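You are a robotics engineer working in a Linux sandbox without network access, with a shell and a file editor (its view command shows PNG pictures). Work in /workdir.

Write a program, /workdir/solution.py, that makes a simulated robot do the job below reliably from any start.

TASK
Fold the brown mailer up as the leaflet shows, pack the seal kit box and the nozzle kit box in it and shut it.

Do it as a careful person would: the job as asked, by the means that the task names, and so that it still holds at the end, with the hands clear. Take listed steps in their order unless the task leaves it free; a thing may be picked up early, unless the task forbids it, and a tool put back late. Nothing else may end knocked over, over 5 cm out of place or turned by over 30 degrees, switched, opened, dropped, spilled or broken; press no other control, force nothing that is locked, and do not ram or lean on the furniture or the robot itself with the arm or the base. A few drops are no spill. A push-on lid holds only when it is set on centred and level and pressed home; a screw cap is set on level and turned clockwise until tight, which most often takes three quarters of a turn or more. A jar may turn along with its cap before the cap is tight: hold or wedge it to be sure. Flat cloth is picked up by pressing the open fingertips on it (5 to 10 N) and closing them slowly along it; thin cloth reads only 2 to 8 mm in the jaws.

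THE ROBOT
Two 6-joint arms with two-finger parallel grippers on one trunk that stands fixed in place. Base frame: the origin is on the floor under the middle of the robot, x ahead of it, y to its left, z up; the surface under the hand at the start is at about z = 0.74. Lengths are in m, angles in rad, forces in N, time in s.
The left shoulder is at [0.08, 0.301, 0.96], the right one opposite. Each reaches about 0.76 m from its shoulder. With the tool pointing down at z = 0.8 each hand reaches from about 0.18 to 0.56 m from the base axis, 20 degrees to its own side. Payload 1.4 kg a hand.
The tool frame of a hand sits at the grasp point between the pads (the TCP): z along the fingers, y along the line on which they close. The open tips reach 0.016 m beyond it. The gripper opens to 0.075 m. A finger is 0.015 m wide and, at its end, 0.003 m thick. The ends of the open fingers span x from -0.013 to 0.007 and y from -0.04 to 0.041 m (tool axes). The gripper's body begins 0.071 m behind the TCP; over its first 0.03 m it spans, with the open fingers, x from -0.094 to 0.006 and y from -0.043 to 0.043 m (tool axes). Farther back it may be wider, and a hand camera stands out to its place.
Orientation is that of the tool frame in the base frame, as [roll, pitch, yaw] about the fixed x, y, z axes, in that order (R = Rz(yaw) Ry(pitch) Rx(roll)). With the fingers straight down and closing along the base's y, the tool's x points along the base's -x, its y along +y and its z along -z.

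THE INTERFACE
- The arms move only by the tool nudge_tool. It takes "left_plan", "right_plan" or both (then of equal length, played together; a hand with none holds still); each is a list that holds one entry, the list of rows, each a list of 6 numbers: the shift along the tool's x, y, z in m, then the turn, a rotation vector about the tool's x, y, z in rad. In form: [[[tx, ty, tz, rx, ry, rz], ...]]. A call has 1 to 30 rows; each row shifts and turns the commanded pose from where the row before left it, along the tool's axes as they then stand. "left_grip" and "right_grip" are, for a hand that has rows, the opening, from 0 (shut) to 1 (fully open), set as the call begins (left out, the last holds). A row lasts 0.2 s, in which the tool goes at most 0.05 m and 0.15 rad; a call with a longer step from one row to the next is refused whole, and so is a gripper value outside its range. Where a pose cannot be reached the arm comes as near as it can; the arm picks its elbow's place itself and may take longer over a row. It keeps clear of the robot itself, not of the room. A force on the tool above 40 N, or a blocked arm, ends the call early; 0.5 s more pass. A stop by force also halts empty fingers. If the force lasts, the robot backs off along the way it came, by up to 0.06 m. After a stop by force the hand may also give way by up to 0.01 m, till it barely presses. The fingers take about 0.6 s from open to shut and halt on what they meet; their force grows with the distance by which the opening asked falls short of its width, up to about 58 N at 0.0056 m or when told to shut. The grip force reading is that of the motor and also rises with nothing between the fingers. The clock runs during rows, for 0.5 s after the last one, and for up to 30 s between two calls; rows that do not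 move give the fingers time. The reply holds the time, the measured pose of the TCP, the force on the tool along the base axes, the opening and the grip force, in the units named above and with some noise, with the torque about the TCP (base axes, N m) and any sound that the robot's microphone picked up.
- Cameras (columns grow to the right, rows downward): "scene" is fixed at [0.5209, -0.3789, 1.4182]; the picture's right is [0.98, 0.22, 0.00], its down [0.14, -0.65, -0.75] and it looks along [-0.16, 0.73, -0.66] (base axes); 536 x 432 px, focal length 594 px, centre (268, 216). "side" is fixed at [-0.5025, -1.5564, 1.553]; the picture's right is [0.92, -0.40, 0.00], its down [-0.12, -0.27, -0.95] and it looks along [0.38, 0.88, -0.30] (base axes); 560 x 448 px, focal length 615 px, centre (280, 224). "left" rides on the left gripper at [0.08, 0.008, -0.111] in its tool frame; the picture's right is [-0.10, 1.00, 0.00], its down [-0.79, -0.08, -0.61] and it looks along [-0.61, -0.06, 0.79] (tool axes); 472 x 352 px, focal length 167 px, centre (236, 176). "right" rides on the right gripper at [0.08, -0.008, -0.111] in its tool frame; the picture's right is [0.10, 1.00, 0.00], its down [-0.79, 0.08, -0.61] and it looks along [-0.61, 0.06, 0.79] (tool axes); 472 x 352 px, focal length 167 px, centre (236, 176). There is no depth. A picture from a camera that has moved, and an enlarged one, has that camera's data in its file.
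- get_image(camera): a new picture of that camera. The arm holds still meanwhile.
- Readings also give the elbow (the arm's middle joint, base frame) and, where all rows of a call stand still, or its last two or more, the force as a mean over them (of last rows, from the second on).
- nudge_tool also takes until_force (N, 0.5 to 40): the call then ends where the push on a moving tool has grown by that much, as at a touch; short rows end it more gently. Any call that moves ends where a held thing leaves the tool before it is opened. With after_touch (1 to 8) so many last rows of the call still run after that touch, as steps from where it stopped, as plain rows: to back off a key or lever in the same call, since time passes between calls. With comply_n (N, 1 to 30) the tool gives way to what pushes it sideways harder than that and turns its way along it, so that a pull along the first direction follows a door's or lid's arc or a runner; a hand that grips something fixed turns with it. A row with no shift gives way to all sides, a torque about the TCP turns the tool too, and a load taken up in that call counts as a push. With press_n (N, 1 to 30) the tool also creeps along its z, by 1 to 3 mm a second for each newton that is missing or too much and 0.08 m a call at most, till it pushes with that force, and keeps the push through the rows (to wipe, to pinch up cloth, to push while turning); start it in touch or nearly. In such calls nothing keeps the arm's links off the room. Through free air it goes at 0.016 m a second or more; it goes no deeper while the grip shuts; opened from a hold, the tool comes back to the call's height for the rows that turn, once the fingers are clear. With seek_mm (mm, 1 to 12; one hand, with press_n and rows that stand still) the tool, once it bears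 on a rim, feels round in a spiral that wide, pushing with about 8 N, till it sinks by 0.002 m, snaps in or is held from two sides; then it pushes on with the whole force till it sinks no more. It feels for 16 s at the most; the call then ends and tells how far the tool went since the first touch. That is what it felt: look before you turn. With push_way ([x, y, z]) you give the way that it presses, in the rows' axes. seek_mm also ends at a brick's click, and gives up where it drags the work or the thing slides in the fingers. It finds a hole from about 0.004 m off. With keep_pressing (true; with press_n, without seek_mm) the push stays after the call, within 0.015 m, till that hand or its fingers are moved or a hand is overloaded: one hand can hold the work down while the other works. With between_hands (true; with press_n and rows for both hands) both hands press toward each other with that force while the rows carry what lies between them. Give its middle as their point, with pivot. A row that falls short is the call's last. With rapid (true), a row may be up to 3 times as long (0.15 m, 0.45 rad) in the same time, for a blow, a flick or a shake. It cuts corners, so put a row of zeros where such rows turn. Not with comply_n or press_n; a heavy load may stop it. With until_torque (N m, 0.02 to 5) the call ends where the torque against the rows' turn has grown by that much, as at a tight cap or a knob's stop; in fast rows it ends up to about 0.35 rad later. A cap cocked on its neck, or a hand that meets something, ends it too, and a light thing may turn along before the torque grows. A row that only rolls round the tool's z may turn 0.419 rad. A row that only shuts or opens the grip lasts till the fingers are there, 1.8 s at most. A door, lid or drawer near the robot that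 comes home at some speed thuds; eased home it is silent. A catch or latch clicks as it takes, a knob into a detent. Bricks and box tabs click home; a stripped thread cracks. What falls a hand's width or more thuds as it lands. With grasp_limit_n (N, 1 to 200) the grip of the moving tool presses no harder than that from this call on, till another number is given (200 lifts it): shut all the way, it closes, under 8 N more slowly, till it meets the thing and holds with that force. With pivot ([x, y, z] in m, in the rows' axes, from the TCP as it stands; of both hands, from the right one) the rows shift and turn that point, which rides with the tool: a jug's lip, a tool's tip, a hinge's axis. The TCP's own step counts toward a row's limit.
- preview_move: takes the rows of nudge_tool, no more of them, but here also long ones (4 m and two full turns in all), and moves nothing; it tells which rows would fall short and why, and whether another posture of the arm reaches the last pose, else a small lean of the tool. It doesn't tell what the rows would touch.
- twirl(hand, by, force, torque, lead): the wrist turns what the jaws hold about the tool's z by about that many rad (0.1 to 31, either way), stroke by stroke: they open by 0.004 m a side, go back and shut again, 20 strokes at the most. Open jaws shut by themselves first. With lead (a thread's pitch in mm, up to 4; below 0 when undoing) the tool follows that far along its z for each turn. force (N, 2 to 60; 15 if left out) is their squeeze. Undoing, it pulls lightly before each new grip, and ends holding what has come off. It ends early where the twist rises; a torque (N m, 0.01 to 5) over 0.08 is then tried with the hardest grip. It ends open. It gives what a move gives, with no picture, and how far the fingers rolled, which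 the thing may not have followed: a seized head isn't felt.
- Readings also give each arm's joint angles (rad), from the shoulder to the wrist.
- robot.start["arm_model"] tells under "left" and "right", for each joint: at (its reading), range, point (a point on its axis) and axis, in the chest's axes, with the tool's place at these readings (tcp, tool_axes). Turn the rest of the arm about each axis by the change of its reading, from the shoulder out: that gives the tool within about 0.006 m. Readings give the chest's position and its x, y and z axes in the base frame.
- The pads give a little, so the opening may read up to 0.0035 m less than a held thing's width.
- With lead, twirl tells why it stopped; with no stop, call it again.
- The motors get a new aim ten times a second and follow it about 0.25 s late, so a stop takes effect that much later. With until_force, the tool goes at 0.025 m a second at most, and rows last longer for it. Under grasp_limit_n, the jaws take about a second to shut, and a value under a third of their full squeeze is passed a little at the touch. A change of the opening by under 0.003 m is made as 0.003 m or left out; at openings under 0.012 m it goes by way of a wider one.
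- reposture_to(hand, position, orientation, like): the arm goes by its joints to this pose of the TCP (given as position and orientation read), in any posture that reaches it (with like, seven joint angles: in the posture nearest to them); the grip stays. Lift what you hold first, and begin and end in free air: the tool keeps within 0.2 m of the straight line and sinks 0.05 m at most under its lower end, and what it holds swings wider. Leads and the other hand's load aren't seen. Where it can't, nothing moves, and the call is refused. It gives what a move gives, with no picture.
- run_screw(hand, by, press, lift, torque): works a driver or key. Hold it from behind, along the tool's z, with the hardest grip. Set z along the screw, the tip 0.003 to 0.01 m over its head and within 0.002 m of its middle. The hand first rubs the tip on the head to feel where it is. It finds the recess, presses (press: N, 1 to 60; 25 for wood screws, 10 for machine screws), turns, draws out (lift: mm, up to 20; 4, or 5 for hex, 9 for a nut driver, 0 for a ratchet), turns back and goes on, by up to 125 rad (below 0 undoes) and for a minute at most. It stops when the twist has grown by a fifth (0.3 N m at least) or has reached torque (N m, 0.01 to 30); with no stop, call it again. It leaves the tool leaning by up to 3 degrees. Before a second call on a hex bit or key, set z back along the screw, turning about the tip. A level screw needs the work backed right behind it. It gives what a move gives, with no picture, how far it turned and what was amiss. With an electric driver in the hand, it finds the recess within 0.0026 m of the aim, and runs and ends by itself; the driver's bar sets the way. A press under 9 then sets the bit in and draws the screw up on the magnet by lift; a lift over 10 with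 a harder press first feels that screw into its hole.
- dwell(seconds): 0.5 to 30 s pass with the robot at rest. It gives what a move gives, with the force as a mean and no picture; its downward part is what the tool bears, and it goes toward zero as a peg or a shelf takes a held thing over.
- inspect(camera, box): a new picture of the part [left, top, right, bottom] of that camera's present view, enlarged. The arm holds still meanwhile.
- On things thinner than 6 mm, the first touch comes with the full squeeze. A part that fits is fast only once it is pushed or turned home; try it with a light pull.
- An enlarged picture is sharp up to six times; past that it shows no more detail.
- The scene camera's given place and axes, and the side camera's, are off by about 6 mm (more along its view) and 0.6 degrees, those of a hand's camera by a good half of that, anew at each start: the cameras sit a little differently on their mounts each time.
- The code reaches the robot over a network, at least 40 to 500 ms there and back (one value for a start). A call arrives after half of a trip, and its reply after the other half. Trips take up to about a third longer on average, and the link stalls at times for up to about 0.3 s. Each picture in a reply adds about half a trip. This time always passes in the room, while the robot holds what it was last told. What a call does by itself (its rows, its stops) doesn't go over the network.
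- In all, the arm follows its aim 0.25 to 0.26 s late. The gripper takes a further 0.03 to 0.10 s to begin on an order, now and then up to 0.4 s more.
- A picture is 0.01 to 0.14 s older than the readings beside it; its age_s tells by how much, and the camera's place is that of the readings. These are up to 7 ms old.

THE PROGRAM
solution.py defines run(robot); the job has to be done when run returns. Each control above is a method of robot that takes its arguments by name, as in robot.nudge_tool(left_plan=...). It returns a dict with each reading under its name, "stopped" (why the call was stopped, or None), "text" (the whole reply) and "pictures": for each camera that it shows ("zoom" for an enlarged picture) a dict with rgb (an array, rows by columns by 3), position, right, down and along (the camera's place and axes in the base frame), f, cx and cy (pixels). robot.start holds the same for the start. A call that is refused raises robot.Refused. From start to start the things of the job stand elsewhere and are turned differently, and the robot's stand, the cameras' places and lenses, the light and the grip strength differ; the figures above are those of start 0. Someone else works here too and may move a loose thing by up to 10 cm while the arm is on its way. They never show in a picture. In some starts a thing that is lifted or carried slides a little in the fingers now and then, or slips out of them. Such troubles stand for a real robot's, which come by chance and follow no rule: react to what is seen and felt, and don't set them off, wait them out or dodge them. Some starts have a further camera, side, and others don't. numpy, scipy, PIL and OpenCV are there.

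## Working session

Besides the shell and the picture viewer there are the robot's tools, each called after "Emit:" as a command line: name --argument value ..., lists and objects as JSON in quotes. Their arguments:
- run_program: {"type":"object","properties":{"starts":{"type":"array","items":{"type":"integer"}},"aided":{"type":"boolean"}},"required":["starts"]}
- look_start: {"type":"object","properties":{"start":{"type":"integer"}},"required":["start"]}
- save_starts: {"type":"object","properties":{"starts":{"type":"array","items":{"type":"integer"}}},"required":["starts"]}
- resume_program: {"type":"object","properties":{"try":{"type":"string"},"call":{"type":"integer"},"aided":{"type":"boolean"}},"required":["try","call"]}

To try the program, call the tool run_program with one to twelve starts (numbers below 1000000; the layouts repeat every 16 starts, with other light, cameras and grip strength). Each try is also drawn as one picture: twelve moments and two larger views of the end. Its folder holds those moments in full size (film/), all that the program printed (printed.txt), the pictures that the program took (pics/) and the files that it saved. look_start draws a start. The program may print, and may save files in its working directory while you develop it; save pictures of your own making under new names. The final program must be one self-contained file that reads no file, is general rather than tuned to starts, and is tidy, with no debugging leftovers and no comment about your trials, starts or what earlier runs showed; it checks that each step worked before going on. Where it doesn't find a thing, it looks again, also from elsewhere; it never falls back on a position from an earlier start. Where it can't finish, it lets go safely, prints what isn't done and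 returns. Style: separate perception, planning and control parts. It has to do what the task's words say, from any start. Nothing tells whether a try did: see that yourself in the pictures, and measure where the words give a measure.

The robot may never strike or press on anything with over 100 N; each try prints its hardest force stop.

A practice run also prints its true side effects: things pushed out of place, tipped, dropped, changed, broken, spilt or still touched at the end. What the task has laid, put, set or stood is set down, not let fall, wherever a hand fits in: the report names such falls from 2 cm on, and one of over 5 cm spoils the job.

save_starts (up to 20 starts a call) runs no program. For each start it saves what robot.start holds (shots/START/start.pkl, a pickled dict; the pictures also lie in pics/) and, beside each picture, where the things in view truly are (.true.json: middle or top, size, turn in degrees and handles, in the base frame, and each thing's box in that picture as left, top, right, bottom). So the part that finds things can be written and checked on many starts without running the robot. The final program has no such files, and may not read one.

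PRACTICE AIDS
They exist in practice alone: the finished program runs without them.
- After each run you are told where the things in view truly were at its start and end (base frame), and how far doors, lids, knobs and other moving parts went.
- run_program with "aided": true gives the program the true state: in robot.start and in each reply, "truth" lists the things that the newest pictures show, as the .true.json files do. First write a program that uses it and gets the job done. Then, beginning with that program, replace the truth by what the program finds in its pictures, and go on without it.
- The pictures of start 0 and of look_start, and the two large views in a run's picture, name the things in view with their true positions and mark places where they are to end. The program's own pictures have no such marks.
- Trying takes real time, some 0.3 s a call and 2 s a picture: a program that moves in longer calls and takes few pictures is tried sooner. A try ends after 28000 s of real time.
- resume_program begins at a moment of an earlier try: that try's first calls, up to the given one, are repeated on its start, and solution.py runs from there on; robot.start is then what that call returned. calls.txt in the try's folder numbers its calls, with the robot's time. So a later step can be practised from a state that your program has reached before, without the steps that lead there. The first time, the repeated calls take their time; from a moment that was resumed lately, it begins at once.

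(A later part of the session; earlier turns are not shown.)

```bash
cd /workdir; cat p/j_job.py; cat dev/harness.py dev/all.py
```

```text
# ======================================================================================
# The job
# ======================================================================================

def stages(kits):
    """The steps in their order, in groups that can be made without moving the mailer."""
    seal, nozzle = kits
    ears = [Ear(name + " ear") for name in ("left back", "right back", "right front", "left front")]
    return [[Roll("front", WALL_HEIGHT, (-60, -40, 40, 60))],
            [Roll("tuck", TUCK_END - TUCK_Y, (-35, 0, 35)), Hoist(), Crease("front"), Crease("back")],
            ears + [Rock("left"), Rock("right"), Stand(), Wrap("left"), Seat("left"), Wrap("right"), Seat("right")],
            [Drag(seal)], [Pack(seal, 0)], [Drag(nozzle)], [Pack(nozzle, seal.size[2])],
            [Wing("left wing"), Wing("right wing")], [Tuck(), Shut()]]


class Job:
    def __init__(self, robot):
        self.arms = Arms(robot)
        self.eyes, self.kits = Eyes(self.arms), kit_boxes()
        self.scene = Scene(None, dict.fromkeys(CREASES, 0.0), None)
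        self.hands = Hands(self.arms, self.eyes, self.scene)
        self.placed, self.lies_flat = None, True        # where the mailer was put for the work in hand, and whether it lies well
        self.to_do = [step.name for stage in stages(self.kits) for step in stage]

    def sight(self, hand):
        """Looks at the flat blank to learn where a hand truly is. Gives the view, if it served."""
        model = self.arms.models[hand]
        view = self.eyes.view(hand, self.scene.points(), (15, 4) if len(model.sightings) < 3 else (8, 1.5))
        if not locate_camera(view, self.scene.mailer):
            log('  sight', hand, 'failed', locate_camera.fit.count, locate_camera.fit.agreement)  #D
            return []
        self.arms.calibrate(hand, model.sightings + [(self.arms.joints(hand), view.camera)])
        return [view]

    def find_blank(self):
        """Finds the flat blank from where the cameras are, and makes a first, wary map of the table."""
        arms, eyes, scene = self.arms, self.eyes, self.scene
        views = {name: eyes.view(name, None, (15, 4) if name in HANDS else (10, 1.5)) for name in ("scene",) + HANDS}
        blank, score = find_blank([views["scene"]])
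        if score < .6:
            blank, score = find_blank(views.values())
        located = [name for name, view in views.items() if locate_camera(view, blank)]
        eyes.scene_camera = views["scene"].camera
        for hand in HANDS:
            arms.calibrate(hand, [(arms.joints(hand), views[hand].camera)] if hand in located else [])
        rough = Ground.around(*bare_table(views.values(), blank, [], Ground.CELL))
        under_arms = np.any([Ground.within(np.vstack(arms.points(hand)), 40) for hand in HANDS], 0)
        scene.mailer, scene.bare = blank, Ground(np.clip(rough.heights, 35, np.where(under_arms, 110, 300)), rough.table)
        log('blank', xyw(blank), score, located)  #D
        return bool(located)

    def calibrate(self):
        """Looks at the blank from all round with each hand. Gives the views if they agree with each other."""
        arms, eyes, scene, views = self.arms, self.eyes, self.scene, []
        for hand in HANDS:
            self.hands.park(OTHER[hand])
            for number, tool in enumerate(survey_poses(hand, arms.models[hand].mount, self.hands.router(hand), scene.mailer, 7)):
                try:
                    arms.travel(hand, tool, FULL_OPENING, scene)
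                except Trouble:
                    continue
                views += self.sight(hand) + ([eyes.view(hand)] if number % 3 == 2 else [])
        self.hands.park_both()
        close, last = eyes.view("scene", scene.points(), (10, 1.5)), self.sight("left") + self.sight("right")
        log('residuals', *[model.misfits for model in arms.models.values()], len(last))  #D
        steady = all(len(model.misfits) > 5 and np.median(model.misfits) < 2.5 for model in arms.models.values())
        if not (steady and last and locate_camera(close, scene.mailer)):
            return None
        eyes.scene_camera = close.camera
        return views + self.views()

    def survey(self):
        """Finds the flat blank, calibrates the cameras and the arms on it, finds the kit boxes and maps the table."""
        arms, eyes, scene = self.arms, self.eyes, self.scene
        for _ in range(4):
            views = self.find_blank() and self.calibrate()
            if views:
                break
            self.hands.park_both()
        else:
            raise Trouble("the flat mailer is not in sight")
        change = frame_error(arms.models)
        eyes.scene_camera, scene.mailer = change @ eyes.scene_camera, change @ scene.mailer
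        for view in views:
            view.camera = change @ view.camera
        for hand, model in arms.models.items():
            arms.calibrate(hand, [(q, change @ camera) for q, camera in model.sightings])
        for hand in HANDS:
            scene.bare = Ground.around(*bare_table(views, scene.mailer, [], Ground.CELL))
            with suppress(Trouble):
                views += self.views_round(hand, on_table(300, scene.mailer[1, 3] - MIRROR[hand] * 400, 180), 4)
        self.hands.park_both()
        for kit in self.kits:
            self.find_kit(kit, views)
        dump(views, blank=scene.mailer, kits=[kit.place for kit in self.kits])  #D
        scene.bare, scene.kits = Ground.around(*bare_table(views, scene.mailer, self.kits, Ground.CELL)), list(self.kits)

    def views(self, points=None):
        return [self.eyes.view(name, points) for name in ("scene",) + HANDS]

    def close_views(self, kit, place):
        points = apply(place, kit.corners * 1.4)
        return [self.eyes.view(name, points) for name in self.eyes.facing(points)]

    def spot(self, kit, place, views=None):
        """Looks closely for a kit box near this pose. Tells whether it is there."""
        views = views or self.close_views(kit, place)
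        found = fit_kit(kit, views, place)
        dump(views, kit=kit.name, place=place, found=found)  #D
        kit.place = kit.place if found is None else found
        return found is not None

    def views_round(self, hand, place, count):
        """Pictures of the table round a place, from one pose of a hand after another."""
        self.hands.park(OTHER[hand])
        for tool in survey_poses(hand, self.arms.models[hand].mount, self.hands.router(hand), place, count):
            self.arms.travel(hand, tool, FULL_OPENING, self.scene)
            yield self.eyes.view(hand)

    def find_kit(self, kit, views):
        """Finds a kit box on the table, in these pictures or else from elsewhere."""
        def found(views):
            return any(self.spot(kit, place) for place in kit_candidates(kit, views))

        if found(views):
            return
        place = self.scene.mailer if kit.place is None else kit.place
        for hand in sorted(HANDS, key=lambda hand: np.linalg.norm(SHOULDER[hand] - place_of(place))):
            with suppress(Trouble):
                if any(found([view, self.eyes.view("scene")]) for view in self.views_round(hand, place, 3)):
                    return
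        raise Trouble(f"the {kit.name} is not in sight")

    def find_mailer(self, guesses, loose, slope):
        """Finds how the mailer lies and how far its creases are bent, near these guesses or else farther off and from elsewhere.

        A mailer that shows only roughly from everywhere is taken to have come to rest on something.
        """
        scene, fits = self.scene, []
        for attempt, slope in enumerate((slope, slope, 48, 27, 40)):
            self.hands.park_both(slope)
            views = self.views(np.vstack([apply(mailer, card_points(angles)) for mailer, angles in guesses[:2]]))
            fit, shapes = fit_mailer(views, guesses, loose), [angles for _, angles in guesses]
            report(self, views, guesses, loose, fit)  #D
            self.lies_flat = fit.agreement > (.78 if attempt else .88) and fit.count > 120
            if self.lies_flat:
                break
            fits.append(fit)
            if fit.agreement < .6:
                views = self.views()
                fit = max((fit_mailer(views, [(place, angles) for angles in shapes], loose) for place in search_mailer(views, shapes[0], scene.mailer)),
                          key=lambda fit: fit.agreement)
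            scene.mailer, guesses = fit.mailer, [(fit.mailer, angles) for angles in shapes + [fit.angles]]
            loose = [name for name in CREASES if name in loose or attempt and name in unlocked(fit.angles)]
        else:
            fit = max(fits, key=lambda fit: round(fit.agreement, 1) * (fit.count > 120))
            log('   ASKEW', fit.agreement)  #D
            if fit.agreement < .6 or fit.count <= 120:
                raise Trouble("the mailer is not in sight")
        scene.mailer, scene.angles = fit.mailer, fit.angles | dict.fromkeys(locked(fit.angles), 90.0)

    def look(self, step, before):
        """Finds what has come of a step that was begun with the mailer at `before`."""
        scene, states = self.scene, [step.angles, *step.options[0].states, {**step.angles, **step.outcome()}]
        if isinstance(step, (Wrap, Seat)) and self.arms.clicks:
            heard = dict.fromkeys((step.side + " top", step.side + " inner"), 90.0)
            scene.angles, *states = (state | heard for state in (scene.angles, *states))
        guesses = [(scene.mailer, scene.angles)] + [(before @ state.get("place", np.eye(4)), state) for state in states]
        self.find_mailer(guesses, [name for name in CREASES if np.ptp([state[name] for state in states]) > 10], step.SLOPE)
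        if isinstance(step, (Drag, Pack)) and not self.spot(step.kit, step.kit.place):
            self.find_kit(step.kit, self.views())
        if isinstance(step, Pack) and step.kit.lies_in(scene.mailer):
            scene.kits.remove(step.kit)
        views = [self.eyes.view("scene")] if scene.kits else []
        for kit in scene.kits:
            if kit_gone(kit, views) and not self.spot(kit, kit.place):
                self.find_kit(kit, self.views())
                log('   kit moved', kit.name, xyw(kit.place))  #D

    def check(self, hand, kit=None):
        """With a hand poised, makes sure that the mailer, or else this kit box, is where it was when the step was planned."""
        scene = self.scene
        if kit:
            planned, views = kit.place, self.close_views(kit, kit.place)
            seen = self.spot(kit, planned, views)
            if max(np.divide(apart(planned, kit.place), (20, 15))) > 1 or not seen and kit_gone(kit, views):
                raise Trouble(f"the {kit.name} has been moved")
            return
        views = [self.eyes.view(name, scene.points()) for name in ("scene", OTHER[hand])]
        fit = CardFit(views, scene.mailer, scene.angles, (20, 5)).refine((8, 5, 4, 3))
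        if fit.agreement < .85 or carry_length(fit.mailer, scene.mailer) > 3: log('   check', fit.agreement, fit.count, xyw(inverse(scene.mailer) @ fit.mailer))  #D
        if carry_length(fit.mailer, scene.mailer) > 7 if fit.agreement > .6 else mailer_gone(scene.mailer, scene.angles, views):
            dump(views, guesses=[(scene.mailer, scene.angles)], loose=[])  #D
            raise Trouble("the mailer has been moved")

    def attempt(self, step, choice):
        """Makes a step and looks at what came of it. Tells whether it went as planned."""
        log('STEP', step.name, choice.hand, f'{choice.cost:.1f}', *[f'{k}={np.round(v, 1)}' for k, v in choice.notes.items() if np.ndim(v) < 2])  #D
        before = self.scene.mailer
        try:
            self.hands.make(step, choice, self.check)
            made = True
        except Trouble as trouble:
            print(f"{step.name}: {trouble}")
            log('TROUBLE', trouble); self.hands.note('trouble')  #D
            self.hands.let_go()
            made = False
        self.scene.failures += [(hand, before @ strokes.tools[0, 0])
                                for hand, strokes in ((choice.hand, choice.stroke), (OTHER[choice.hand], choice.hold)) if strokes and not made]
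        self.look(step, before)
        return made

    def move_mailer(self, goal):
        """Slides the mailer to a place, with a new grip as often as it takes."""
        scene = self.scene
        if goal is not scene.mailer: log('MOVE', xyw(scene.mailer), xyw(goal))  #D
        for _ in range(8):
            way = find_slide(scene, goal) if carry_length(scene.mailer, goal) > 14 else None
            if way is None:
                return
            kinds = ([Lead] if has_handle(scene) else []) + ([] if locked(scene.angles) else [Shove])
            leads = (kind(inverse(scene.mailer) @ way[:count], angles=dict(scene.angles)) for kind in kinds for count in (15, 12, 9, 6, 4))
            lead, choice = next(((lead, choice) for lead in leads if (choice := lead.choose(scene)) and choice.cost < 4), (None, None))
            if not lead:
                raise Trouble("no arm can move the mailer")
            self.attempt(lead, choice)

    def make_room(self, steps, stay):
        """Moves the mailer to where as many as possible of these steps can be made."""
        steps = in_turn(steps, dict(self.scene.angles))
        for count, tightest in sorted({(len(steps), 1), ((len(steps) + 1) // 2, 1), (1, 1)}, reverse=True) + [(1, 1.25), (1, 1.5)]:
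            place = find_place(steps[:count], self.scene, stay, tightest)
            if place is not None:
                return self.move_mailer(place)
        raise Trouble("there is no room for it")

    def prepare(self, steps, review):
        """The first of these steps, planned for the mailer as it is, and the way to make it.

        The mailer's place is reviewed if asked, if the step cannot be made there, or if the mailer has strayed from it.
        """
        def plan():
            step = replace(steps[0], angles=dict(self.scene.angles))
            return step, step.choose(self.scene) if self.lies_flat else None

        step, choice = plan()
        if choice and not review and carry_length(self.placed, self.scene.mailer) < 25:
            return step, choice
        try:
            self.make_room(steps, stay=bool(choice))
        except Trouble as trouble:
            print(f"{steps[0].name}: {trouble}")
            log('TROUBLE', trouble)  #D
            self.find_mailer([(self.scene.mailer, self.scene.angles)], unlocked(self.scene.angles), Step.SLOPE)
        self.placed, self.lies_flat = self.scene.mailer, True
        return plan()

    def see_to(self, steps):
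        """Makes the first of these steps, as often as it takes till it is seen to be done."""
        scene, step = self.scene, steps[0]
        made, scene.failures, self.arms.effort = step.SHOWS, [], 1.0
        for attempt in itertools.count():
            if made and step.done(scene):
                return
            if attempt == step.ATTEMPTS:
                raise Trouble(f"{step.name} did not work")
            earlier = next((earlier for earlier in step.needs() if not earlier.done(scene)), None)
            if earlier:
                self.see_to([earlier])
                self.placed = None
                continue
            step, choice = self.prepare(steps, review=self.placed is None or attempt % 3 == 2)
            if choice:
                made = self.attempt(step, choice) or step.SHOWS

    def work(self, stage):
        self.placed = None
        for number, step in enumerate(stage):
            self.see_to(stage[number:])
            self.to_do.pop(0)
            self.passed(step)  #D


def run(robot):
    job = Job(robot)
    try:
        job.survey()
        for stage in stages(job.kits):
            job.work(stage)
        print("The mailer is folded, packed and shut.")
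    except Exception as trouble:
        print(f"Stopped: {trouble}. Not done: {', '.join(job.to_do)}.")
        with suppress(Exception):
            job.hands.let_go()
            job.hands.park_both()


# ---------------- development harness ----------------
import pickle,base64,zlib,time,traceback
np.set_printoptions(precision=1,suppress=True,linewidth=200,legacy='1.25')
LOG=open('log.txt','w')
def log(*a): print(*[round(float(x),2) if isinstance(x,(float,np.floating)) else x for x in a],file=LOG,flush=True)
TNAME={'front wall':'front','back wall':'back','lid':'lid','tuck flap':'tuck'}
for _s in SIDES: TNAME.update({f'{_s} front ear':f'{_s} front ear',f'{_s} back ear':f'{_s} back ear',f'{_s} outer wall':f'{_s} outer',f'{_s} wall top':f'{_s} top',f'{_s} inner wall':f'{_s} inner',f'{_s} lid wing':f'{_s} wing'})
def short(n): return ''.join(w[0] for w in n.split()) if ' ' in n else n
def xyw(M): return np.r_[place_of(M)[:2],yaw_of(M)]
class Dev:
    T=np.eye(4); n=0; k=0; things={}; tilt=0; cams={}; truth=[]; aided=False; watch=(); step=None; passed=0; looks=0; angles={}; dry=False; t0=time.time(); use_truth=True; stop=99
_call=Arms.call
def call(self,name,**kw):
    r=_call(self,name,**kw); Dev.n+=1
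    if r['pictures'] if 'pictures' in r else False: Dev.truth=Dev.truth+r.get('truth',[])
    extra=[l for l in r['text'].split('\n') if not l.startswith(('time','left_','right_','chest','stops so','head pan')) and 'joints allow' not in l]
    if extra and name in('nudge_tool','dwell'): log('   !',Dev.n,' | '.join(extra)[:200])
    return r
Arms.call=call
def absorb(truth,scene):
    pts={};M=None
    for t in truth:
        n=t['name']
        if n=='brown mailer': M=t
        elif n[13:] in TNAME: p=TNAME[n[13:]]; scene.angles[p]=t['now']; pts[p]=np.array(t['pivot'])*1000
        elif 'mailer' not in n and 'centre' in t: Dev.things[n if 'kit' in n else n+str(np.round(t['centre'][:2],2))]=t
    Dev.seen=set(pts)
    if M is None: return
    def known(p): return p=='floor' or p in pts and known(PANELS[p].parent)
    pts=[(p,v) for p,v in pts.items() if known(p) and 'ear' not in p and 'wing' not in p]
    P=panel_poses(scene.angles); Dev.tilt=M['tilt']
    A=np.array([[0,0,0]]+[apply(P[p],PANELS[p].pivot) for p,_ in pts]); B=np.array([np.array(M['centre'])*1000]+[b for _,b in pts])
    x=least_squares(lambda x:np.r_[(apply(on_table(*x),A)-B)[:,:2].ravel(),wrap(x[2]-M['yaw'])],[*B[0,:2],M['yaw']],loss='soft_l1').x
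    scene.mailer=Dev.T@on_table(*x)
def true_kit(n):
    t=Dev.things[n]; return Dev.T@on_table(*np.array(t['centre'][:2])*1000,t['yaw'])
def true_scene(scene):
    s=Scene(scene.mailer,dict(scene.angles),None); absorb(Dev.truth,s); return s
def changes(s,since):
    D=inverse(since.mailer)@s.mailer
    return f'dM={xyw(D)} '+(f'tilt={Dev.tilt} ' if Dev.tilt>1 else '')+' '.join(f'{short(k)}={v:.0f}' for k,v in s.angles.items() if abs(v-Dev.angles.get(k,0))>1.9)
_view=Eyes.view
def view(self,name,points=None,spread=None):
    v=_view(self,name,points,spread); v.name=name; return v
Eyes.view=view
_init=View.__init__
def vinit(self,picture,*a): _init(self,picture,*a); self.picture={k:picture[k] for k in('rgb','f','cx','cy')}
View.__init__=vinit
def dump(views,**kw):
    pickle.dump(dict(views=[({**v.picture,'rgb':cv2.imencode('.png',v.picture['rgb'])[1]},v.camera,v.spread,v.name) for v in views],**kw),open(f'look{Dev.looks:02d}.pkl','wb')); Dev.looks+=1
def report(self,views,guesses,loose,fit):
    sc=self.scene; s=Scene(fit.mailer,fit.angles,None); out=''
    if Dev.aided:
        t=true_scene(s); e=xyw(inverse(t.mailer)@s.mailer); out=f'ERR {e} '+' '.join(f'{short(k)}{v-t.angles[k]:+.0f}' for k,v in s.angles.items() if abs(v-t.angles[k])>3.5); Dev.truth=[]
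    dump(views,guesses=guesses,loose=loose,step=Dev.step); Dev.tilt=0
    log(f'   look{Dev.looks-1} [{Dev.n}] t={time.time()-Dev.t0:.0f} ag={fit.agreement:.2f}/{fit.count}',changes(s,sc),out); Dev.angles=dict(s.angles)
_views=Job.views
def views(self,points=None): Dev.truth=[]; return _views(self,points)
Job.views=views
def snap(self,lab,cams=('scene',),c=None,half=None):
    Dev.truth=[]; P=card_points(self.scene.angles); c=(P.min(0)+P.max(0))/2 if c is None else c; half=half or np.ptp(P,axis=0).max()*.6
    for cam in cams:
        if cam in HANDS: r=self.arms.call('get_image',camera=cam); im=r['pictures'][cam]['rgb']
        else:
            T,f,W,H=Dev.cams[cam]; d=apply(inverse(T)@self.scene.mailer,vec(*c)); u=vec(W,H)/2+f*d[:2]/d[2]; hw=f*half/d[2]
            r=self.arms.call('inspect',camera=cam,box=[int(max(0,u[0]-hw)),int(max(0,u[1]-hw*.8)),int(min(W,u[0]+hw)),int(min(H,u[1]+hw*.8))]); im=r['pictures']['zoom']['rgb']
        im=cv2.resize(im,(480,384),interpolation=cv2.INTER_AREA); cv2.putText(im,f'{Dev.n} {lab}',(4,18),0,.6,(255,255,0),2)
        cv2.imwrite(f's{Dev.k:03d}.png',im[...,::-1]); Dev.k+=1
def note(self,lab):
    if Dev.dry: return
    a=self.arms; Mi=inverse(self.scene.mailer); out=''
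    if lab=='trouble' or any(w in Dev.step for w in Dev.watch):
        snap(self,lab,('side',) if 'side' in Dev.cams and Dev.side else ('scene',)); out=changes(true_scene(self.scene),self.scene) if Dev.aided else ''
    log(f'   [{Dev.n}]',lab,*[f"{h[0].upper()} err{Mi[:3,:3]@place_of(a.tool(h)-a.last[h].tool)} w{a.opening(h):.1f}" for h in HANDS if all(max(apart(a.last[h].tool,v[1]))>3 for v in self.lookouts.values())],out)
Dev.side=True
Hands.note=note
_attempt=Job.attempt
def attempt(self,step,choice): Dev.step=step.name; return _attempt(self,step,choice)
Job.attempt=attempt
class Stop(Exception): pass
def passed(self,step):
    Dev.passed+=1; save(self,f'{Dev.passed:02d}')
    if Dev.passed>=Dev.stop: raise Stop()
Job.passed=passed
def save(self,name):
    a=self.arms; sc=self.scene
    pickle.dump(dict(dev={k:getattr(Dev,k) for k in('n','things','cams','T','passed','angles','aided','looks')},aim=a.aim,last={h:w.__dict__ for h,w in a.last.items()},models={h:m.__dict__ for h,m in a.models.items()},grips=a.grips,
        mailer=sc.mailer,angles=sc.angles,w={h:a.opening(h) for h in HANDS},ground=(sc.bare.heights.astype('f4'),sc.bare.table),
        kits=[(k.place,k in sc.kits) for k in self.kits],cam=self.eyes.scene_camera,casts={n:c.shares for n,c in self.eyes.casts.items()},lookouts=self.hands.lookouts,
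        lenses={n:{**{k:p[k] for k in('f','cx','cy')},'rgb':p['rgb'].shape[:2]} for n,p in self.eyes.lenses.items()}),open(name+'.st','wb'))
    log('   saved',name,'call',Dev.n)
def restore(robot,d):
    a=Arms.__new__(Arms); a.robot,a.reading,a.clicks,a.grips,a.effort=robot,robot.start,0,d['grips'],1.
    for k,v in d['dev'].items(): setattr(Dev,k,v)
    a.aim=d['aim']; a.rests=dict.fromkeys(HANDS,0); a.last={h:Way(**w) for h,w in d['last'].items()}; a.models={}
    for h,m in d['models'].items(): a.models[h]=ArmModel(h,None); a.models[h].__dict__.update(m)
    j=Job.__new__(Job); j.arms=a; j.eyes=Eyes.__new__(Eyes); j.eyes.arms,j.eyes.scene_camera=a,d['cam']; j.eyes.casts={n:Cast() for n in d['lenses']}
    for n,s in d.get('casts',{}).items(): j.eyes.casts[n].shares=s
    j.eyes.lenses={n:{**p,'rgb':np.zeros(p['rgb'],bool)} for n,p in d['lenses'].items()}
    j.kits=kit_boxes(); j.to_do=[0]*40; j.placed,j.lies_flat=None,True
    for k,(p,_) in zip(j.kits,d['kits']): k.place=p
    j.scene=Scene(d['mailer'],d['angles'],Ground(*d['ground']),[k for k,(_,out) in zip(j.kits,d['kits']) if out])
    j.hands=Hands(a,j.eyes,j.scene); j.hands.lookouts=d['lookouts']
    if 'left_position' not in a.reading: a.wait(.5)
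    return j
def setup(robot):
    if STATE: return restore(robot,pickle.loads(zlib.decompress(base64.b64decode(STATE))))
    j=Job(robot); t=time.time(); Dev.aided='truth' in robot.start
    Dev.cams={k:(picture_pose(p),p['f'],p['rgb'].shape[1],p['rgb'].shape[0]) for k,p in robot.start['pictures'].items() if k not in HANDS}
    j.survey(); log('survey took',time.time()-t,'sim',j.arms.reading['time'])
    if Dev.aided:
        s=Scene(None,{},None); absorb(robot.start['truth'],s); first=s.mailer; absorb(Dev.truth[-60:],s); log('moved',xyw(s.mailer)-xyw(first))
        Dev.T=j.scene.mailer@inverse(s.mailer); log('frame',xyw(j.scene.mailer)-xyw(s.mailer))
        for k in j.kits:
            if k.name in Dev.things: e=xyw(inverse(true_kit(k.name))@k.place); log(k.name,'error',e[:2],wrap(e[2],180))
    save(j,'00')
    return j
def whole(j):
    skip=Dev.passed
    for stage in stages(j.kits):
        if skip<len(stage): j.work(stage[skip:])
        skip=max(skip-len(stage),0)
    log('FINISHED')
    if not Dev.dry: snap(j.hands,'end',('scene',)); s=true_scene(j.scene); log('END',*[f'{short(k)}={s.angles[k]:.0f}' for k in CREASES if k in Dev.seen])
def run(robot):
    j=None
    try: j=setup(robot); main(j)
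    except Stop: log('stopped')
    except Exception as e: log('ABORT',traceback.format_exc()[-900:] if not isinstance(e,Trouble) else e)
    log('took',time.time()-Dev.t0)

def watched(self,views,guesses,fit):
    if Dev.dry: return
    out=''
    if Dev.aided:
        t=true_scene(self.scene); hand='left' if views[1].name=='right' else 'right'; a=self.arms; Dev.truth=[]
        T=inverse(t.mailer)@a.tool(hand); P=panel_poses(t.angles); tips=sorted([apply(T,(0,s*a.opening(hand)/2,0)) for s in (1,-1)],key=lambda p:p[1])
        out=f"true {t.angles['lid']:.0f},{t.angles['tuck']:.0f} r{apply(inverse(P['tuck']),tips[0])[1]-TUCK_Y:.0f} r2{apply(inverse(P['lid']),tips[1])[1:]-(TUCK_Y,0)}"
    if Dev.aided: dump(views,guesses=[(self.scene.mailer,g) for g in guesses],loose=['lid','tuck'],truth=(t.mailer,t.angles))
    if Dev.film:
        im=cv2.resize(views[1].picture['rgb'],(400,320),interpolation=cv2.INTER_AREA); cv2.putText(im,f"{Dev.n} {guesses[0]['lid']:.0f},{guesses[0]['tuck']:.0f}",(4,18),0,.6,(255,255,0),2)
        cv2.imwrite(f's{Dev.k:03d}.png',im[...,::-1]); Dev.k+=1
    log(f"   seen {fit.angles['lid']:.0f},{fit.angles['tuck']:.0f} ag={fit.agreement:.2f}/{fit.count}/{fit.doubts.max():.1f} dy={xyw(inverse(self.scene.mailer)@fit.mailer)[1]:.0f}",out)
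Hands.watched=watched; Dev.film=False
def main(j):
    whole(j)
```

```bash
cd /workdir; grep -n "^class \|^def " p/g_strokes.py p/f_plan.py; sed -n '/^def pins/,/^class Lead/p' p/g_strokes.py; sed -n '/^class Sweep/,/^class Ear/p' p/g_strokes.py; sed -n '/^class Wrap/,/^class Pack/p' p/g_strokes.py
```

```text
p/g_strokes.py:9:def attitudes(most_lean=60):
p/g_strokes.py:17:def pins(spots, states, most_lean=40):
p/g_strokes.py:28:def edge_grasps(notes, y, outward):
p/g_strokes.py:36:def side_panels(side):
p/g_strokes.py:40:def wall_pinches(states):
p/g_strokes.py:58:class Lead(Step):
p/g_strokes.py:83:class Shove(Lead):
p/g_strokes.py:99:class Rock(Lead):
p/g_strokes.py:127:def sprung_back(bend):
p/g_strokes.py:133:class Roll(Step):
p/g_strokes.py:199:class Hoist(Step):
p/g_strokes.py:244:def crease_moment(flap, angle, rest):
p/g_strokes.py:251:def shank(pad, back):
p/g_strokes.py:257:def from_behind(flap, place, axes, spot, points, gap=0.0):
p/g_strokes.py:266:class Sweep(Step):
p/g_strokes.py:319:class Crease(Sweep):
p/g_strokes.py:335:class Ear(Sweep):
p/g_strokes.py:349:class Wing(Sweep):
p/g_strokes.py:363:class Stand(Step):
p/g_strokes.py:387:class Wrap(Step):
p/g_strokes.py:468:class Seat(Step):
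p/g_strokes.py:485:class Curl:
p/g_strokes.py:496:class Tuck(Step):
p/g_strokes.py:557:class Reopen(Sweep):
p/g_strokes.py:587:class Shut(Step):
p/g_strokes.py:613:class Pack(Step):
p/g_strokes.py:662:class Drag(Step):
p/g_strokes.py:727:def has_handle(scene):
p/g_strokes.py:731:def open_places(scene):
p/g_strokes.py:737:def crowding(places, states, ground, arriving=True):
p/g_strokes.py:753:def awkwardness(places, scene):
p/g_strokes.py:760:def slide(start, goal, count):
p/g_strokes.py:767:def find_slide(scene, goal):
p/g_strokes.py:785:def in_turn(steps, angles):
p/g_strokes.py:794:def find_place(steps, scene, stay=True, tightest=1.0):
p/f_plan.py:5:class Ground:
p/f_plan.py:60:def blocks(*things):
p/f_plan.py:66:class Scene:
p/f_plan.py:85:def carry_length(a, b):
p/f_plan.py:91:def above_trunk(points):
p/f_plan.py:95:def beside_columns(points):
p/f_plan.py:100:def room_clearance(parts, ground, wary=0):
p/f_plan.py:108:def arm_gap(parts, other, touching=True):
p/f_plan.py:115:class Router:
p/f_plan.py:213:class Strokes:
p/f_plan.py:261:def card_room(strokes, slack):
p/f_plan.py:280:def clear_of_card(strokes, slack=0):
p/f_plan.py:285:def mostly_clear_of_card(strokes):
p/f_plan.py:294:def within_reach(strokes, hand, mailer):
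p/f_plan.py:299:def pressing_parts(hand, q, opening, press):
p/f_plan.py:304:def clear_of_room(strokes, hand, scene):
p/f_plan.py:312:def arm_clear_of_card(strokes, hand, scene):
p/f_plan.py:320:def feasible(strokes, hand, scene):
p/f_plan.py:328:def rough_cost(strokes, hand, places, ground):
p/f_plan.py:342:def swept_points(strokes, hand, mailer, until=None):
p/f_plan.py:348:def clear_of_arm(strokes, hand, mailer, other_arm):
p/f_plan.py:355:class Choice:
p/f_plan.py:371:def cheapest(choices):
p/f_plan.py:376:class Step:
p/f_plan.py:441:def in_sight(cameras, points, opening=0):
p/f_plan.py:449:def free_poses(hand, low, high, most_lean, count):
p/f_plan.py:456:def survey_poses(hand, mount, router, blank, count):
p/f_plan.py:471:def lookout(hand, mount, router, target, watcher, slope):
def pins(spots, states, most_lean=40):
    """Ways to press on something with the shut fingertips. Each spot is a point, with a cost for pressing there."""
    axes, lean = (values[::2] for values in attitudes(most_lean))
    spot, which = (values.astype(int) for values in grid(range(len(spots)), range(len(axes))))
    spots, axes = vec(*spots)[spot], axes[which]
    corner = -np.clip(axes[:, 2, :3] * 8, -1, 1) * (TIP_HALF_WIDTH, TIP_THICKNESS, 0)
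    tools = pose(spots[:, :3], axes) @ pose(-corner)
    return Strokes(np.repeat(tools[:, None], len(states), 1), 0, states, spots[:, 3] + (lean[which] / 45) ** 2,
                   touched=("floor",) + tuple(f"{side} {name}" for side in SIDES for name in ("outer", "top", "inner")), notes={"at": corner})


def edge_grasps(notes, y, outward):
    """Hand poses that take a panel of the flat blank by its faces, over an edge that runs along x."""
    across = np.multiply.outer(notes["flip"], X)
    inward = np.broadcast_to(-outward * Y, across.shape)
    axes = np.stack([across, np.cross(inward, across), inward], -1)
    return pose(np.multiply.outer(notes["x"], X) + (0, y, BOARD / 2), axes) @ turn(Y, notes["pitch"])


def side_panels(side):
    return tuple(f"{side} {name}" for name in ("outer", "top", "inner", "front ear", "back ear"))


def wall_pinches(states):
    """Ways to hold the mailer still by its front wall, or else by a side wall that is locked.

    The front wall must not lean inward, or the side walls would catch on it.
    """
    def pinches(wall, places, cost, held):
        notes = dict(zip(("x", "flip", "pitch"), grid(places, (1, -1), range(-45, 46, 15))))
        tools = wall @ panel_poses({"front": 90})["front"] @ edge_grasps(notes, 24 - LID_Y, -1)
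        return mostly_clear_of_card(Strokes(np.repeat(tools[:, None], len(states), 1), 28, states, cost + (notes["pitch"] / 45) ** 2, held=held))

    strokes = pinches(PANELS["front"].fold(-2.5), (-58, -45, -28, 28, 45, 58), 0, ("front",))
    for side in (side for side in SIDES if side + " outer" in locked(states[0])):
        strokes += pinches(turn(Z, 90 * SIDES[side]) @ pose((HALF_DEPTH - 84.5) * Y), SIDES[side] * vec(-25, -10, 5), 1.5, side_panels(side))
        strokes.held += side_panels(side)
    return strokes


@dataclass
class Lead(Step):
class Sweep(Step):
    """The shut fingers push a flap round its crease from behind while the other hand holds the card down.

    Each kind of flap has its `spots`, the points of the flat blank at which the fingertips may push.
    """
    flap: str
    END, BEYOND, PRESS = 140, 10, 0         # the bend that is planned for, how far past it the hand aims, the last push

    @property
    def name(self):
        return f"folding the {self.flap}"

    @property
    def side(self):
        return SIDES[self.flap.split()[0]]

    def state(self, angle):
        return {**self.angles, self.flap: angle}

    def axes(self, notes, angle):
        crease = panel_poses(self.angles)[self.flap][:3, :3] @ PANELS[self.flap].axis
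        return turn(crease, notes["follow"] * (angle - self.angles[self.flap])) @ notes["axes"]

    def tool(self, notes, angle, gap=0.0):
        return from_behind(self.flap, panel_poses(self.state(angle))[self.flap], self.axes(notes, angle), notes["spot"], shank(1, -1), gap)

    def normal(self, angle):
        return panel_poses(self.state(angle))[self.flap][:3, 2]

    def force(self, notes, angle):
        panel = PANELS[self.flap]
        lever = (notes["spot"] - panel.hinge) @ panel.outward
        return crease_moment(self.flap, angle, self.angles[self.flap]) / lever * self.normal(angle)

    def strokes(self):
        (axes, _), spots = attitudes(), vec(*self.spots())
        which, spot, follow = grid(range(len(axes)), range(len(spots)), (0, .2, .4, .6))
        notes = {"axes": axes[which.astype(int)], "spot": spots[spot.astype(int)], "follow": follow}
        stations = [(self.angles[self.flap], 8)] + [(angle, 0) for angle in np.linspace(self.angles[self.flap], self.END, 5)]
        tips_lead = np.all([self.axes(notes, angle)[:, :3, 2] @ self.normal(angle) > sin(np.interp(angle, (0, 110), (-25, 12)))
                            for angle, _ in stations], 0)
        notes = {name: values[tips_lead] for name, values in notes.items()}
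        tools = np.stack([self.tool(notes, *station) for station in stations], 1)
        return Strokes(tools, 0, [self.state(angle) for angle, _ in stations],
                       (1 + tools[:, :, 2, 2]).mean(1) + .2 * spot[tips_lead] + .5 * notes["follow"], held=(self.flap,), notes=notes)

    def outcome(self):
        return {self.flap: 88}

    def done(self, scene):
        return scene.angles[self.flap] > 76


class Crease(Sweep):
    """The front or back wall is pressed far over, so that it will stay upright."""
    END, BEYOND, PRESS, SHOWS = 148, 0, 18, False

    @property
    def name(self):
        return f"creasing the {self.flap} wall"

    def spots(self):
        return [(x, 104 * PANELS[self.flap].outward[1]) for x in (60, -60, 25, -25)]

    def holds(self, states):
        return pins([(x, y, BOARD, 0) for x in (-140, -130, 130, 140) for y in (-32, -18, 0, 18, 32)], states[1::2])


@dataclass
class Ear(Sweep):
class Wrap(Step):
    """One finger scoops a side up and rolls its inner wall over; the other backs the outer wall for the pinch."""
    side: str
    HELD_UNTIL, PINNED = -1, 8
    HIGHER = 6              # how much higher up the wall is pinched the second time, so that the fingertips can go down with it

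    @property
    def name(self):
        return f"rolling in the {self.side} side wall"

    @property
    def fold(self):
        return max(self.angles[self.side + " top"] + self.angles[self.side + " inner"], 0)

    @property
    def sprung(self):
        """Whether the side has been rolled before. The open hand then takes it between both fingers."""
        return self.fold > 60

    def needs(self):
        return Rock(self.side).needs() + [Rock(self.side)]

    def stations(self):
        """Angle of the outer wall, fold of the inner wall against it, the hand's lean, and its opening unless that follows."""
        rise = [(outer, self.fold, lean, 0) for outer, lean in np.linspace((self.angles[self.side + " outer"], 55), (92, 45), 6)]
        over = [station for station in ((92, 15, 45, 25), (91, 35, 45, 55), (90, 55, 45, 75)) if station[1] > self.fold]
        down = [(90, fold, lean, None) for fold, lean in ((74, 45), (90, 40), (105, 34), (120, 27), (135, 18), (150, 8),
                                                          (160, 5), (167, 3), (174, 1), (180, 0))]
        return down if self.sprung else rise + over + down

    def state(self, station):
        top = np.interp(station[1], (0, 110, 160, 180), (0, 98, 98, 90))
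        return {**self.angles, self.side + " outer": station[0], self.side + " top": top, self.side + " inner": station[1] - top}

    def tool(self, notes, station, gap=0.0):
        """The hand's pose and opening. Where room is short it begins steeply, close to the card's edge."""
        s, (outer, fold, lean, opening), flip, flap = SIDES[self.side], station, np.asarray(notes["flip"]), self.side + " inner"
        steep = notes["steep"] * np.interp(outer, (25, 88), (1, 0))
        axes = turn(Y, s * (lean - 18 * steep)) @ turn(Z, 90 * s * flip) @ TOOL_DOWN @ turn(Y, notes["pitch"] * (1 - steep))
        reach = np.interp(fold, (120, 150), (199, 214)) + 8 * steep        # pushed high up, the tab would jam on the floor
        spot = np.stack([s * reach, notes["y"]], -1)
        finger = shank(0, 1) * np.stack([flip ** 0, flip, flip ** 0], -1)[..., None, :]
        tool = from_behind(flap, panel_poses(self.state(station))[flap], axes, spot, finger, gap)
        if opening is None:
            opening = np.minimum((OUTER_X + BOARD / 2 - s * tool[..., 0, 3]) / cos(lean), FULL_OPENING)
        return tool @ pose(np.multiply.outer(-flip * opening / 2, Y)), opening + 0 * flip

    def force(self, station):
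        outer, fold, _, opening = station
        return turn(PANELS[self.side + " outer"].axis, outer + fold)[:3, 2] * (0 if opening is None else 1.8 if opening else .7)

    def rolled(self, tool, angle):
        """The pinching hand, rolled inward about the wall's top edge. That drags the inner wall down into its slot."""
        edge = vec(SIDES[self.side] * (OUTER_X + BOARD / 2), 0, WALL_HEIGHT + BOARD / 2)
        return pose(edge) @ turn(Y, -SIDES[self.side] * angle) @ pose(-edge) @ tool

    def strokes(self):
        notes = dict(zip(("y", "flip", "pitch", "steep"), grid(range(-24, 13, 3), (1, -1), range(-40, 41, 5), (0, 1))))
        stations, outward = self.stations()[:-1:2] + self.stations()[-1:], SIDES[self.side] * X
        tools, openings = (list(part) for part in zip(*(self.tool(notes, station) for station in stations)))
        near = pose(18 * outward) @ tools[0] if self.sprung else self.tool(notes, stations[0], 7)[0]
        far = near @ pose(-70 * Z) if self.sprung else pose(35 * outward + 8 * Z) @ near
        states = [self.angles] * 2 + [self.state(station) for station in stations + stations[-1:]]
        strokes = Strokes(np.stack([far, near, *tools, self.rolled(tools[-1], 12)], 1), np.stack(openings[:1] * 2 + openings + [openings[-1] + 20], 1),
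                          states, (notes["pitch"] / 35) ** 2 + (notes["y"] / 30) ** 2 + notes["steep"],
                          touched=("floor",), held=side_panels(self.side), notes=notes)
        leaning = replace(strokes, states=[{**state, "lid": state["lid"] + 5} for state in states])
        return strokes.keep(card_room(leaning, 20), -19, 8, 1.5)        # a brush against the lid would tip the back wall over

    def holds(self, states):
        return wall_pinches(states[2::3])

    def outcome(self):
        return {f"{self.side} {name}": 90 for name in ("outer", "top", "inner", "front ear", "back ear")} | {"front": 90, "back": 90}

    def done(self, scene):
        outer, top, inner = (scene.angles[f"{self.side} {name}"] for name in ("outer", "top", "inner"))
        return outer > 80 and outer + top + inner > 255


@dataclass
class Seat(Step):
    """The fingertips press on a rolled side wall, so that its tab goes all the way into the slot."""
    side: str
    PRESS, SECONDS, SHOWS = 16, 1, False
    done, outcome = Wrap.done, Wrap.outcome

    @property
    def name(self):
        return f"locking the {self.side} side wall"

    def strokes(self):
        strokes = pins([(SIDES[self.side] * 83, y, 67, abs(y) / 50) for y in (0, -10, 10)], [self.angles] * 2)
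        strokes.tools[:, 0] = pose(10 * Z) @ strokes.tools[:, 0]
        return replace(strokes, cost=strokes.cost + 2 * (1 - np.abs(strokes.tools[:, 0, 0, 0])))


@dataclass
class Curl:
    """One station of the stroke that shuts the lid."""
    lid: float
    tuck: float
    lean: float             # of the hand, its body toward the front
    gap: float              # between the second finger and the lid; once that finger presses alone, the opening
    back: float = 0         # the force toward the back wall
    down: float = 0


@dataclass
class Tuck(Step):
    """One hand shuts the lid. The back of one finger buckles the tuck flap forward and its tip presses it under.

    The other finger closes in on the lid, and the wedge between them is led down till the flap is inside the front wall.
    The first finger then lets go, and the second presses the lid home.
    """
    name = "shutting the lid"
    REACH = 42              # from the flap's crease to the fingertip
    RELEASE = 68            # the lid's angle beyond which the second finger presses on it alone
    SLOPE = 15

    def needs(self):
        return [Reopen("lid"), Wing("left wing"), Wing("right wing")]

    def stations(self):
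        curl = [Curl(*station) for station in (
            (20, 6, 55, 75, -.3, .5), (16, 25, 75, 75, .6, 2.2), (8, 45, 75, 75, .8, 2), (2, 62, 75, 75, .8, 1.9), (-2, 80, 75, 75, .9, 2),
            (0, 94, 55, 60, 1.1, 2.6), (2, 106, 20, 25, 1.3, 3.2), (4, 116, -16, 10, 1.3, 3.6)) if station[1] >= min(self.angles["tuck"], 110)]
        lower = [Curl(lid, tuck, lid - 27, -1, back, 3.3) for lid, tuck, back in (
            (8, 118, .4), (20, 120, 0), (35, 120, -.5), (47, 120, -.5), (55, 120, -.5), (63, 120, -.5))]
        press = [Curl(lid, tuck, lean, gap, -1 * (lid < 80), down) for lid, tuck, lean, gap, down in (
            (68, 118, 36, 0, 3), (70, 101, 22, 46, 3.5), (72, 100, 10, 50, 4), (75, 98, 2, 54, 5), (79, 96, 0, 62, 6), (85, 92, 0, 70, 6.5), (92, 88, 0, 70, 7))]
        return [replace(curl[0], lid=self.angles["lid"], tuck=self.angles["tuck"], back=0, down=0)] + curl + lower + press

    def state(self, station):
        wings = {side + " wing": max(self.angles[side + " wing"], 90 if station.lid > 20 else 0) for side in SIDES}
        return {**self.angles, **wings, "lid": station.lid, "tuck": station.tuck}

    def spot(self, angles):
        """The point of the tuck flap that is under the fingertip."""
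        return apply(panel_poses(angles)["tuck"], (0, TUCK_Y + self.REACH, 0))

    def tool(self, notes, station, lift=0.0):
        """The hand's pose, its opening, and the point of it that bears on the card."""
        poses, flip, lean, finger = panel_poses(self.state(station)), np.asarray(notes["flip"]), station.lean, -1
        if station.lid > self.RELEASE:
            spot, opening, finger = apply(poses["lid"], (0, TUCK_Y - self.REACH, 0)), station.gap, 1
        else:
            slope, beyond = max(lean + 9.5 - station.lid - station.tuck, 0), TUCK_END - TUCK_Y - self.REACH
            spot = apply(poses["tuck"], (0, TUCK_END - beyond * cos(slope), -beyond * sin(slope))) + TIP_THICKNESS * sin(max(lean, 0)) * Z
            across = apply(inverse(poses["lid"]), spot)[2] / max(cos(station.lid - lean), .1)
            opening = min(across + station.gap, 56)
        at = np.stack([TIP_HALF_WIDTH * np.sign(notes["pitch"]), finger * flip * opening / 2, 0 * flip], -1)
        axes = turn(X, lean) @ turn(Z, 90 - 90 * flip) @ TOOL_DOWN @ turn(Y, -notes["pitch"])
        return pose(spot + np.multiply.outer(notes["x"], X) + lift * Z) @ axes @ pose(-at), opening, at

    def strokes(self):
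        notes = dict(zip(("x", "flip", "pitch"), grid((-20, 0, 20), (1, -1), range(-30, 31, 10))))
        stations = self.stations()
        stations = [(stations[0], 14)] + [(station, 0) for station in stations] + [(stations[-1], 70)]
        tools, openings, _ = zip(*(self.tool(notes, *station) for station in stations))
        return Strokes(np.stack(tools, 1), openings, [self.state(station) for station, _ in stations],
                       (notes["pitch"] / 20) ** 2 + (notes["x"] / 30) ** 2, held=("tuck", "lid", "front"), notes=notes)

    def outcome(self):
        return SHUT

    def done(self, scene):
        return scene.angles["lid"] > 70 and scene.angles["lid"] + scene.angles["tuck"] > 164


class Reopen(Sweep):
    """A lid that leans forward with its flap outside is pushed back by the flap's edge, till it stands upright again."""
    name = "opening the lid again"
    END, BEYOND, PINNED, SLOPE = -28, 0, 8, Tuck.SLOPE

    def tool(self, notes, angle, gap=0.0):
        edge = apply(panel_poses(self.state(angle))["tuck"], (0, TUCK_END, BOARD))
        overlap = 14 + 16 * sin(np.clip(angle + self.angles["tuck"], 0, 90))
        axes = turn(X, notes["lean"]) @ turn(Z, 90 - 90 * notes["flip"]) @ TOOL_DOWN @ turn(Y, notes["pitch"])
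        return pose(edge - (5 + 2 * gap) * Y) @ axes @ pose(overlap * (1 - gap / 5) * Z)

    def force(self, notes, angle):
        return min((self.angles["lid"] - angle) / 40, 1) * Y

    def strokes(self):
        notes = dict(zip(("lean", "flip", "pitch"), grid((10, 20, 30, 40), (1, -1), range(-30, 31, 10))))
        stations = [(self.angles["lid"], 8)] + [(angle, 0) for angle in np.linspace(self.angles["lid"], self.END, 5)]
        return Strokes(np.stack([self.tool(notes, *station) for station in stations], 1), 0, [self.state(angle) for angle, _ in stations],
                       (notes["pitch"] / 30) ** 2 + (notes["lean"] / 25 - 1) ** 2, held=("tuck", "lid"), notes=notes)

    def holds(self, states):
        return pins([(84 * side, y, WALL_HEIGHT + BOARD, 0) for side in SIDES.values() for y in (-36, -24)], states[1::2])

    def outcome(self):
        return {"lid": 5}

    def done(self, scene):
        return scene.angles["lid"] < 11 or Tuck().done(scene)


class Shut(Step):
    """The fingertips hold the lid down until its crease has given up enough of its spring for the lid to stay."""
    name = "pressing the lid home"
    PRESS, SECONDS, SLOPE = 12, 20, Tuck.SLOPE

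    def needs(self):
        return [Tuck()]

    def strokes(self):
        states = [self.angles] + [self.angles | SHUT]
        strokes = pins([(x, -22, WALL_HEIGHT + BOARD, abs(x) / 50) for x in (0, -25, 25)], states)
        strokes.tools[:, 0] = pose((14 + 74 * cos(self.angles["lid"])) * Z) @ strokes.tools[:, 0]
        return replace(strokes, held=("lid",))

    def outcome(self):
        return SHUT

    def done(self, scene):
        return scene.angles["lid"] > 86


# ======================================================================================
# Planning: packing
# ======================================================================================

@dataclass
class Pack(Step):
```

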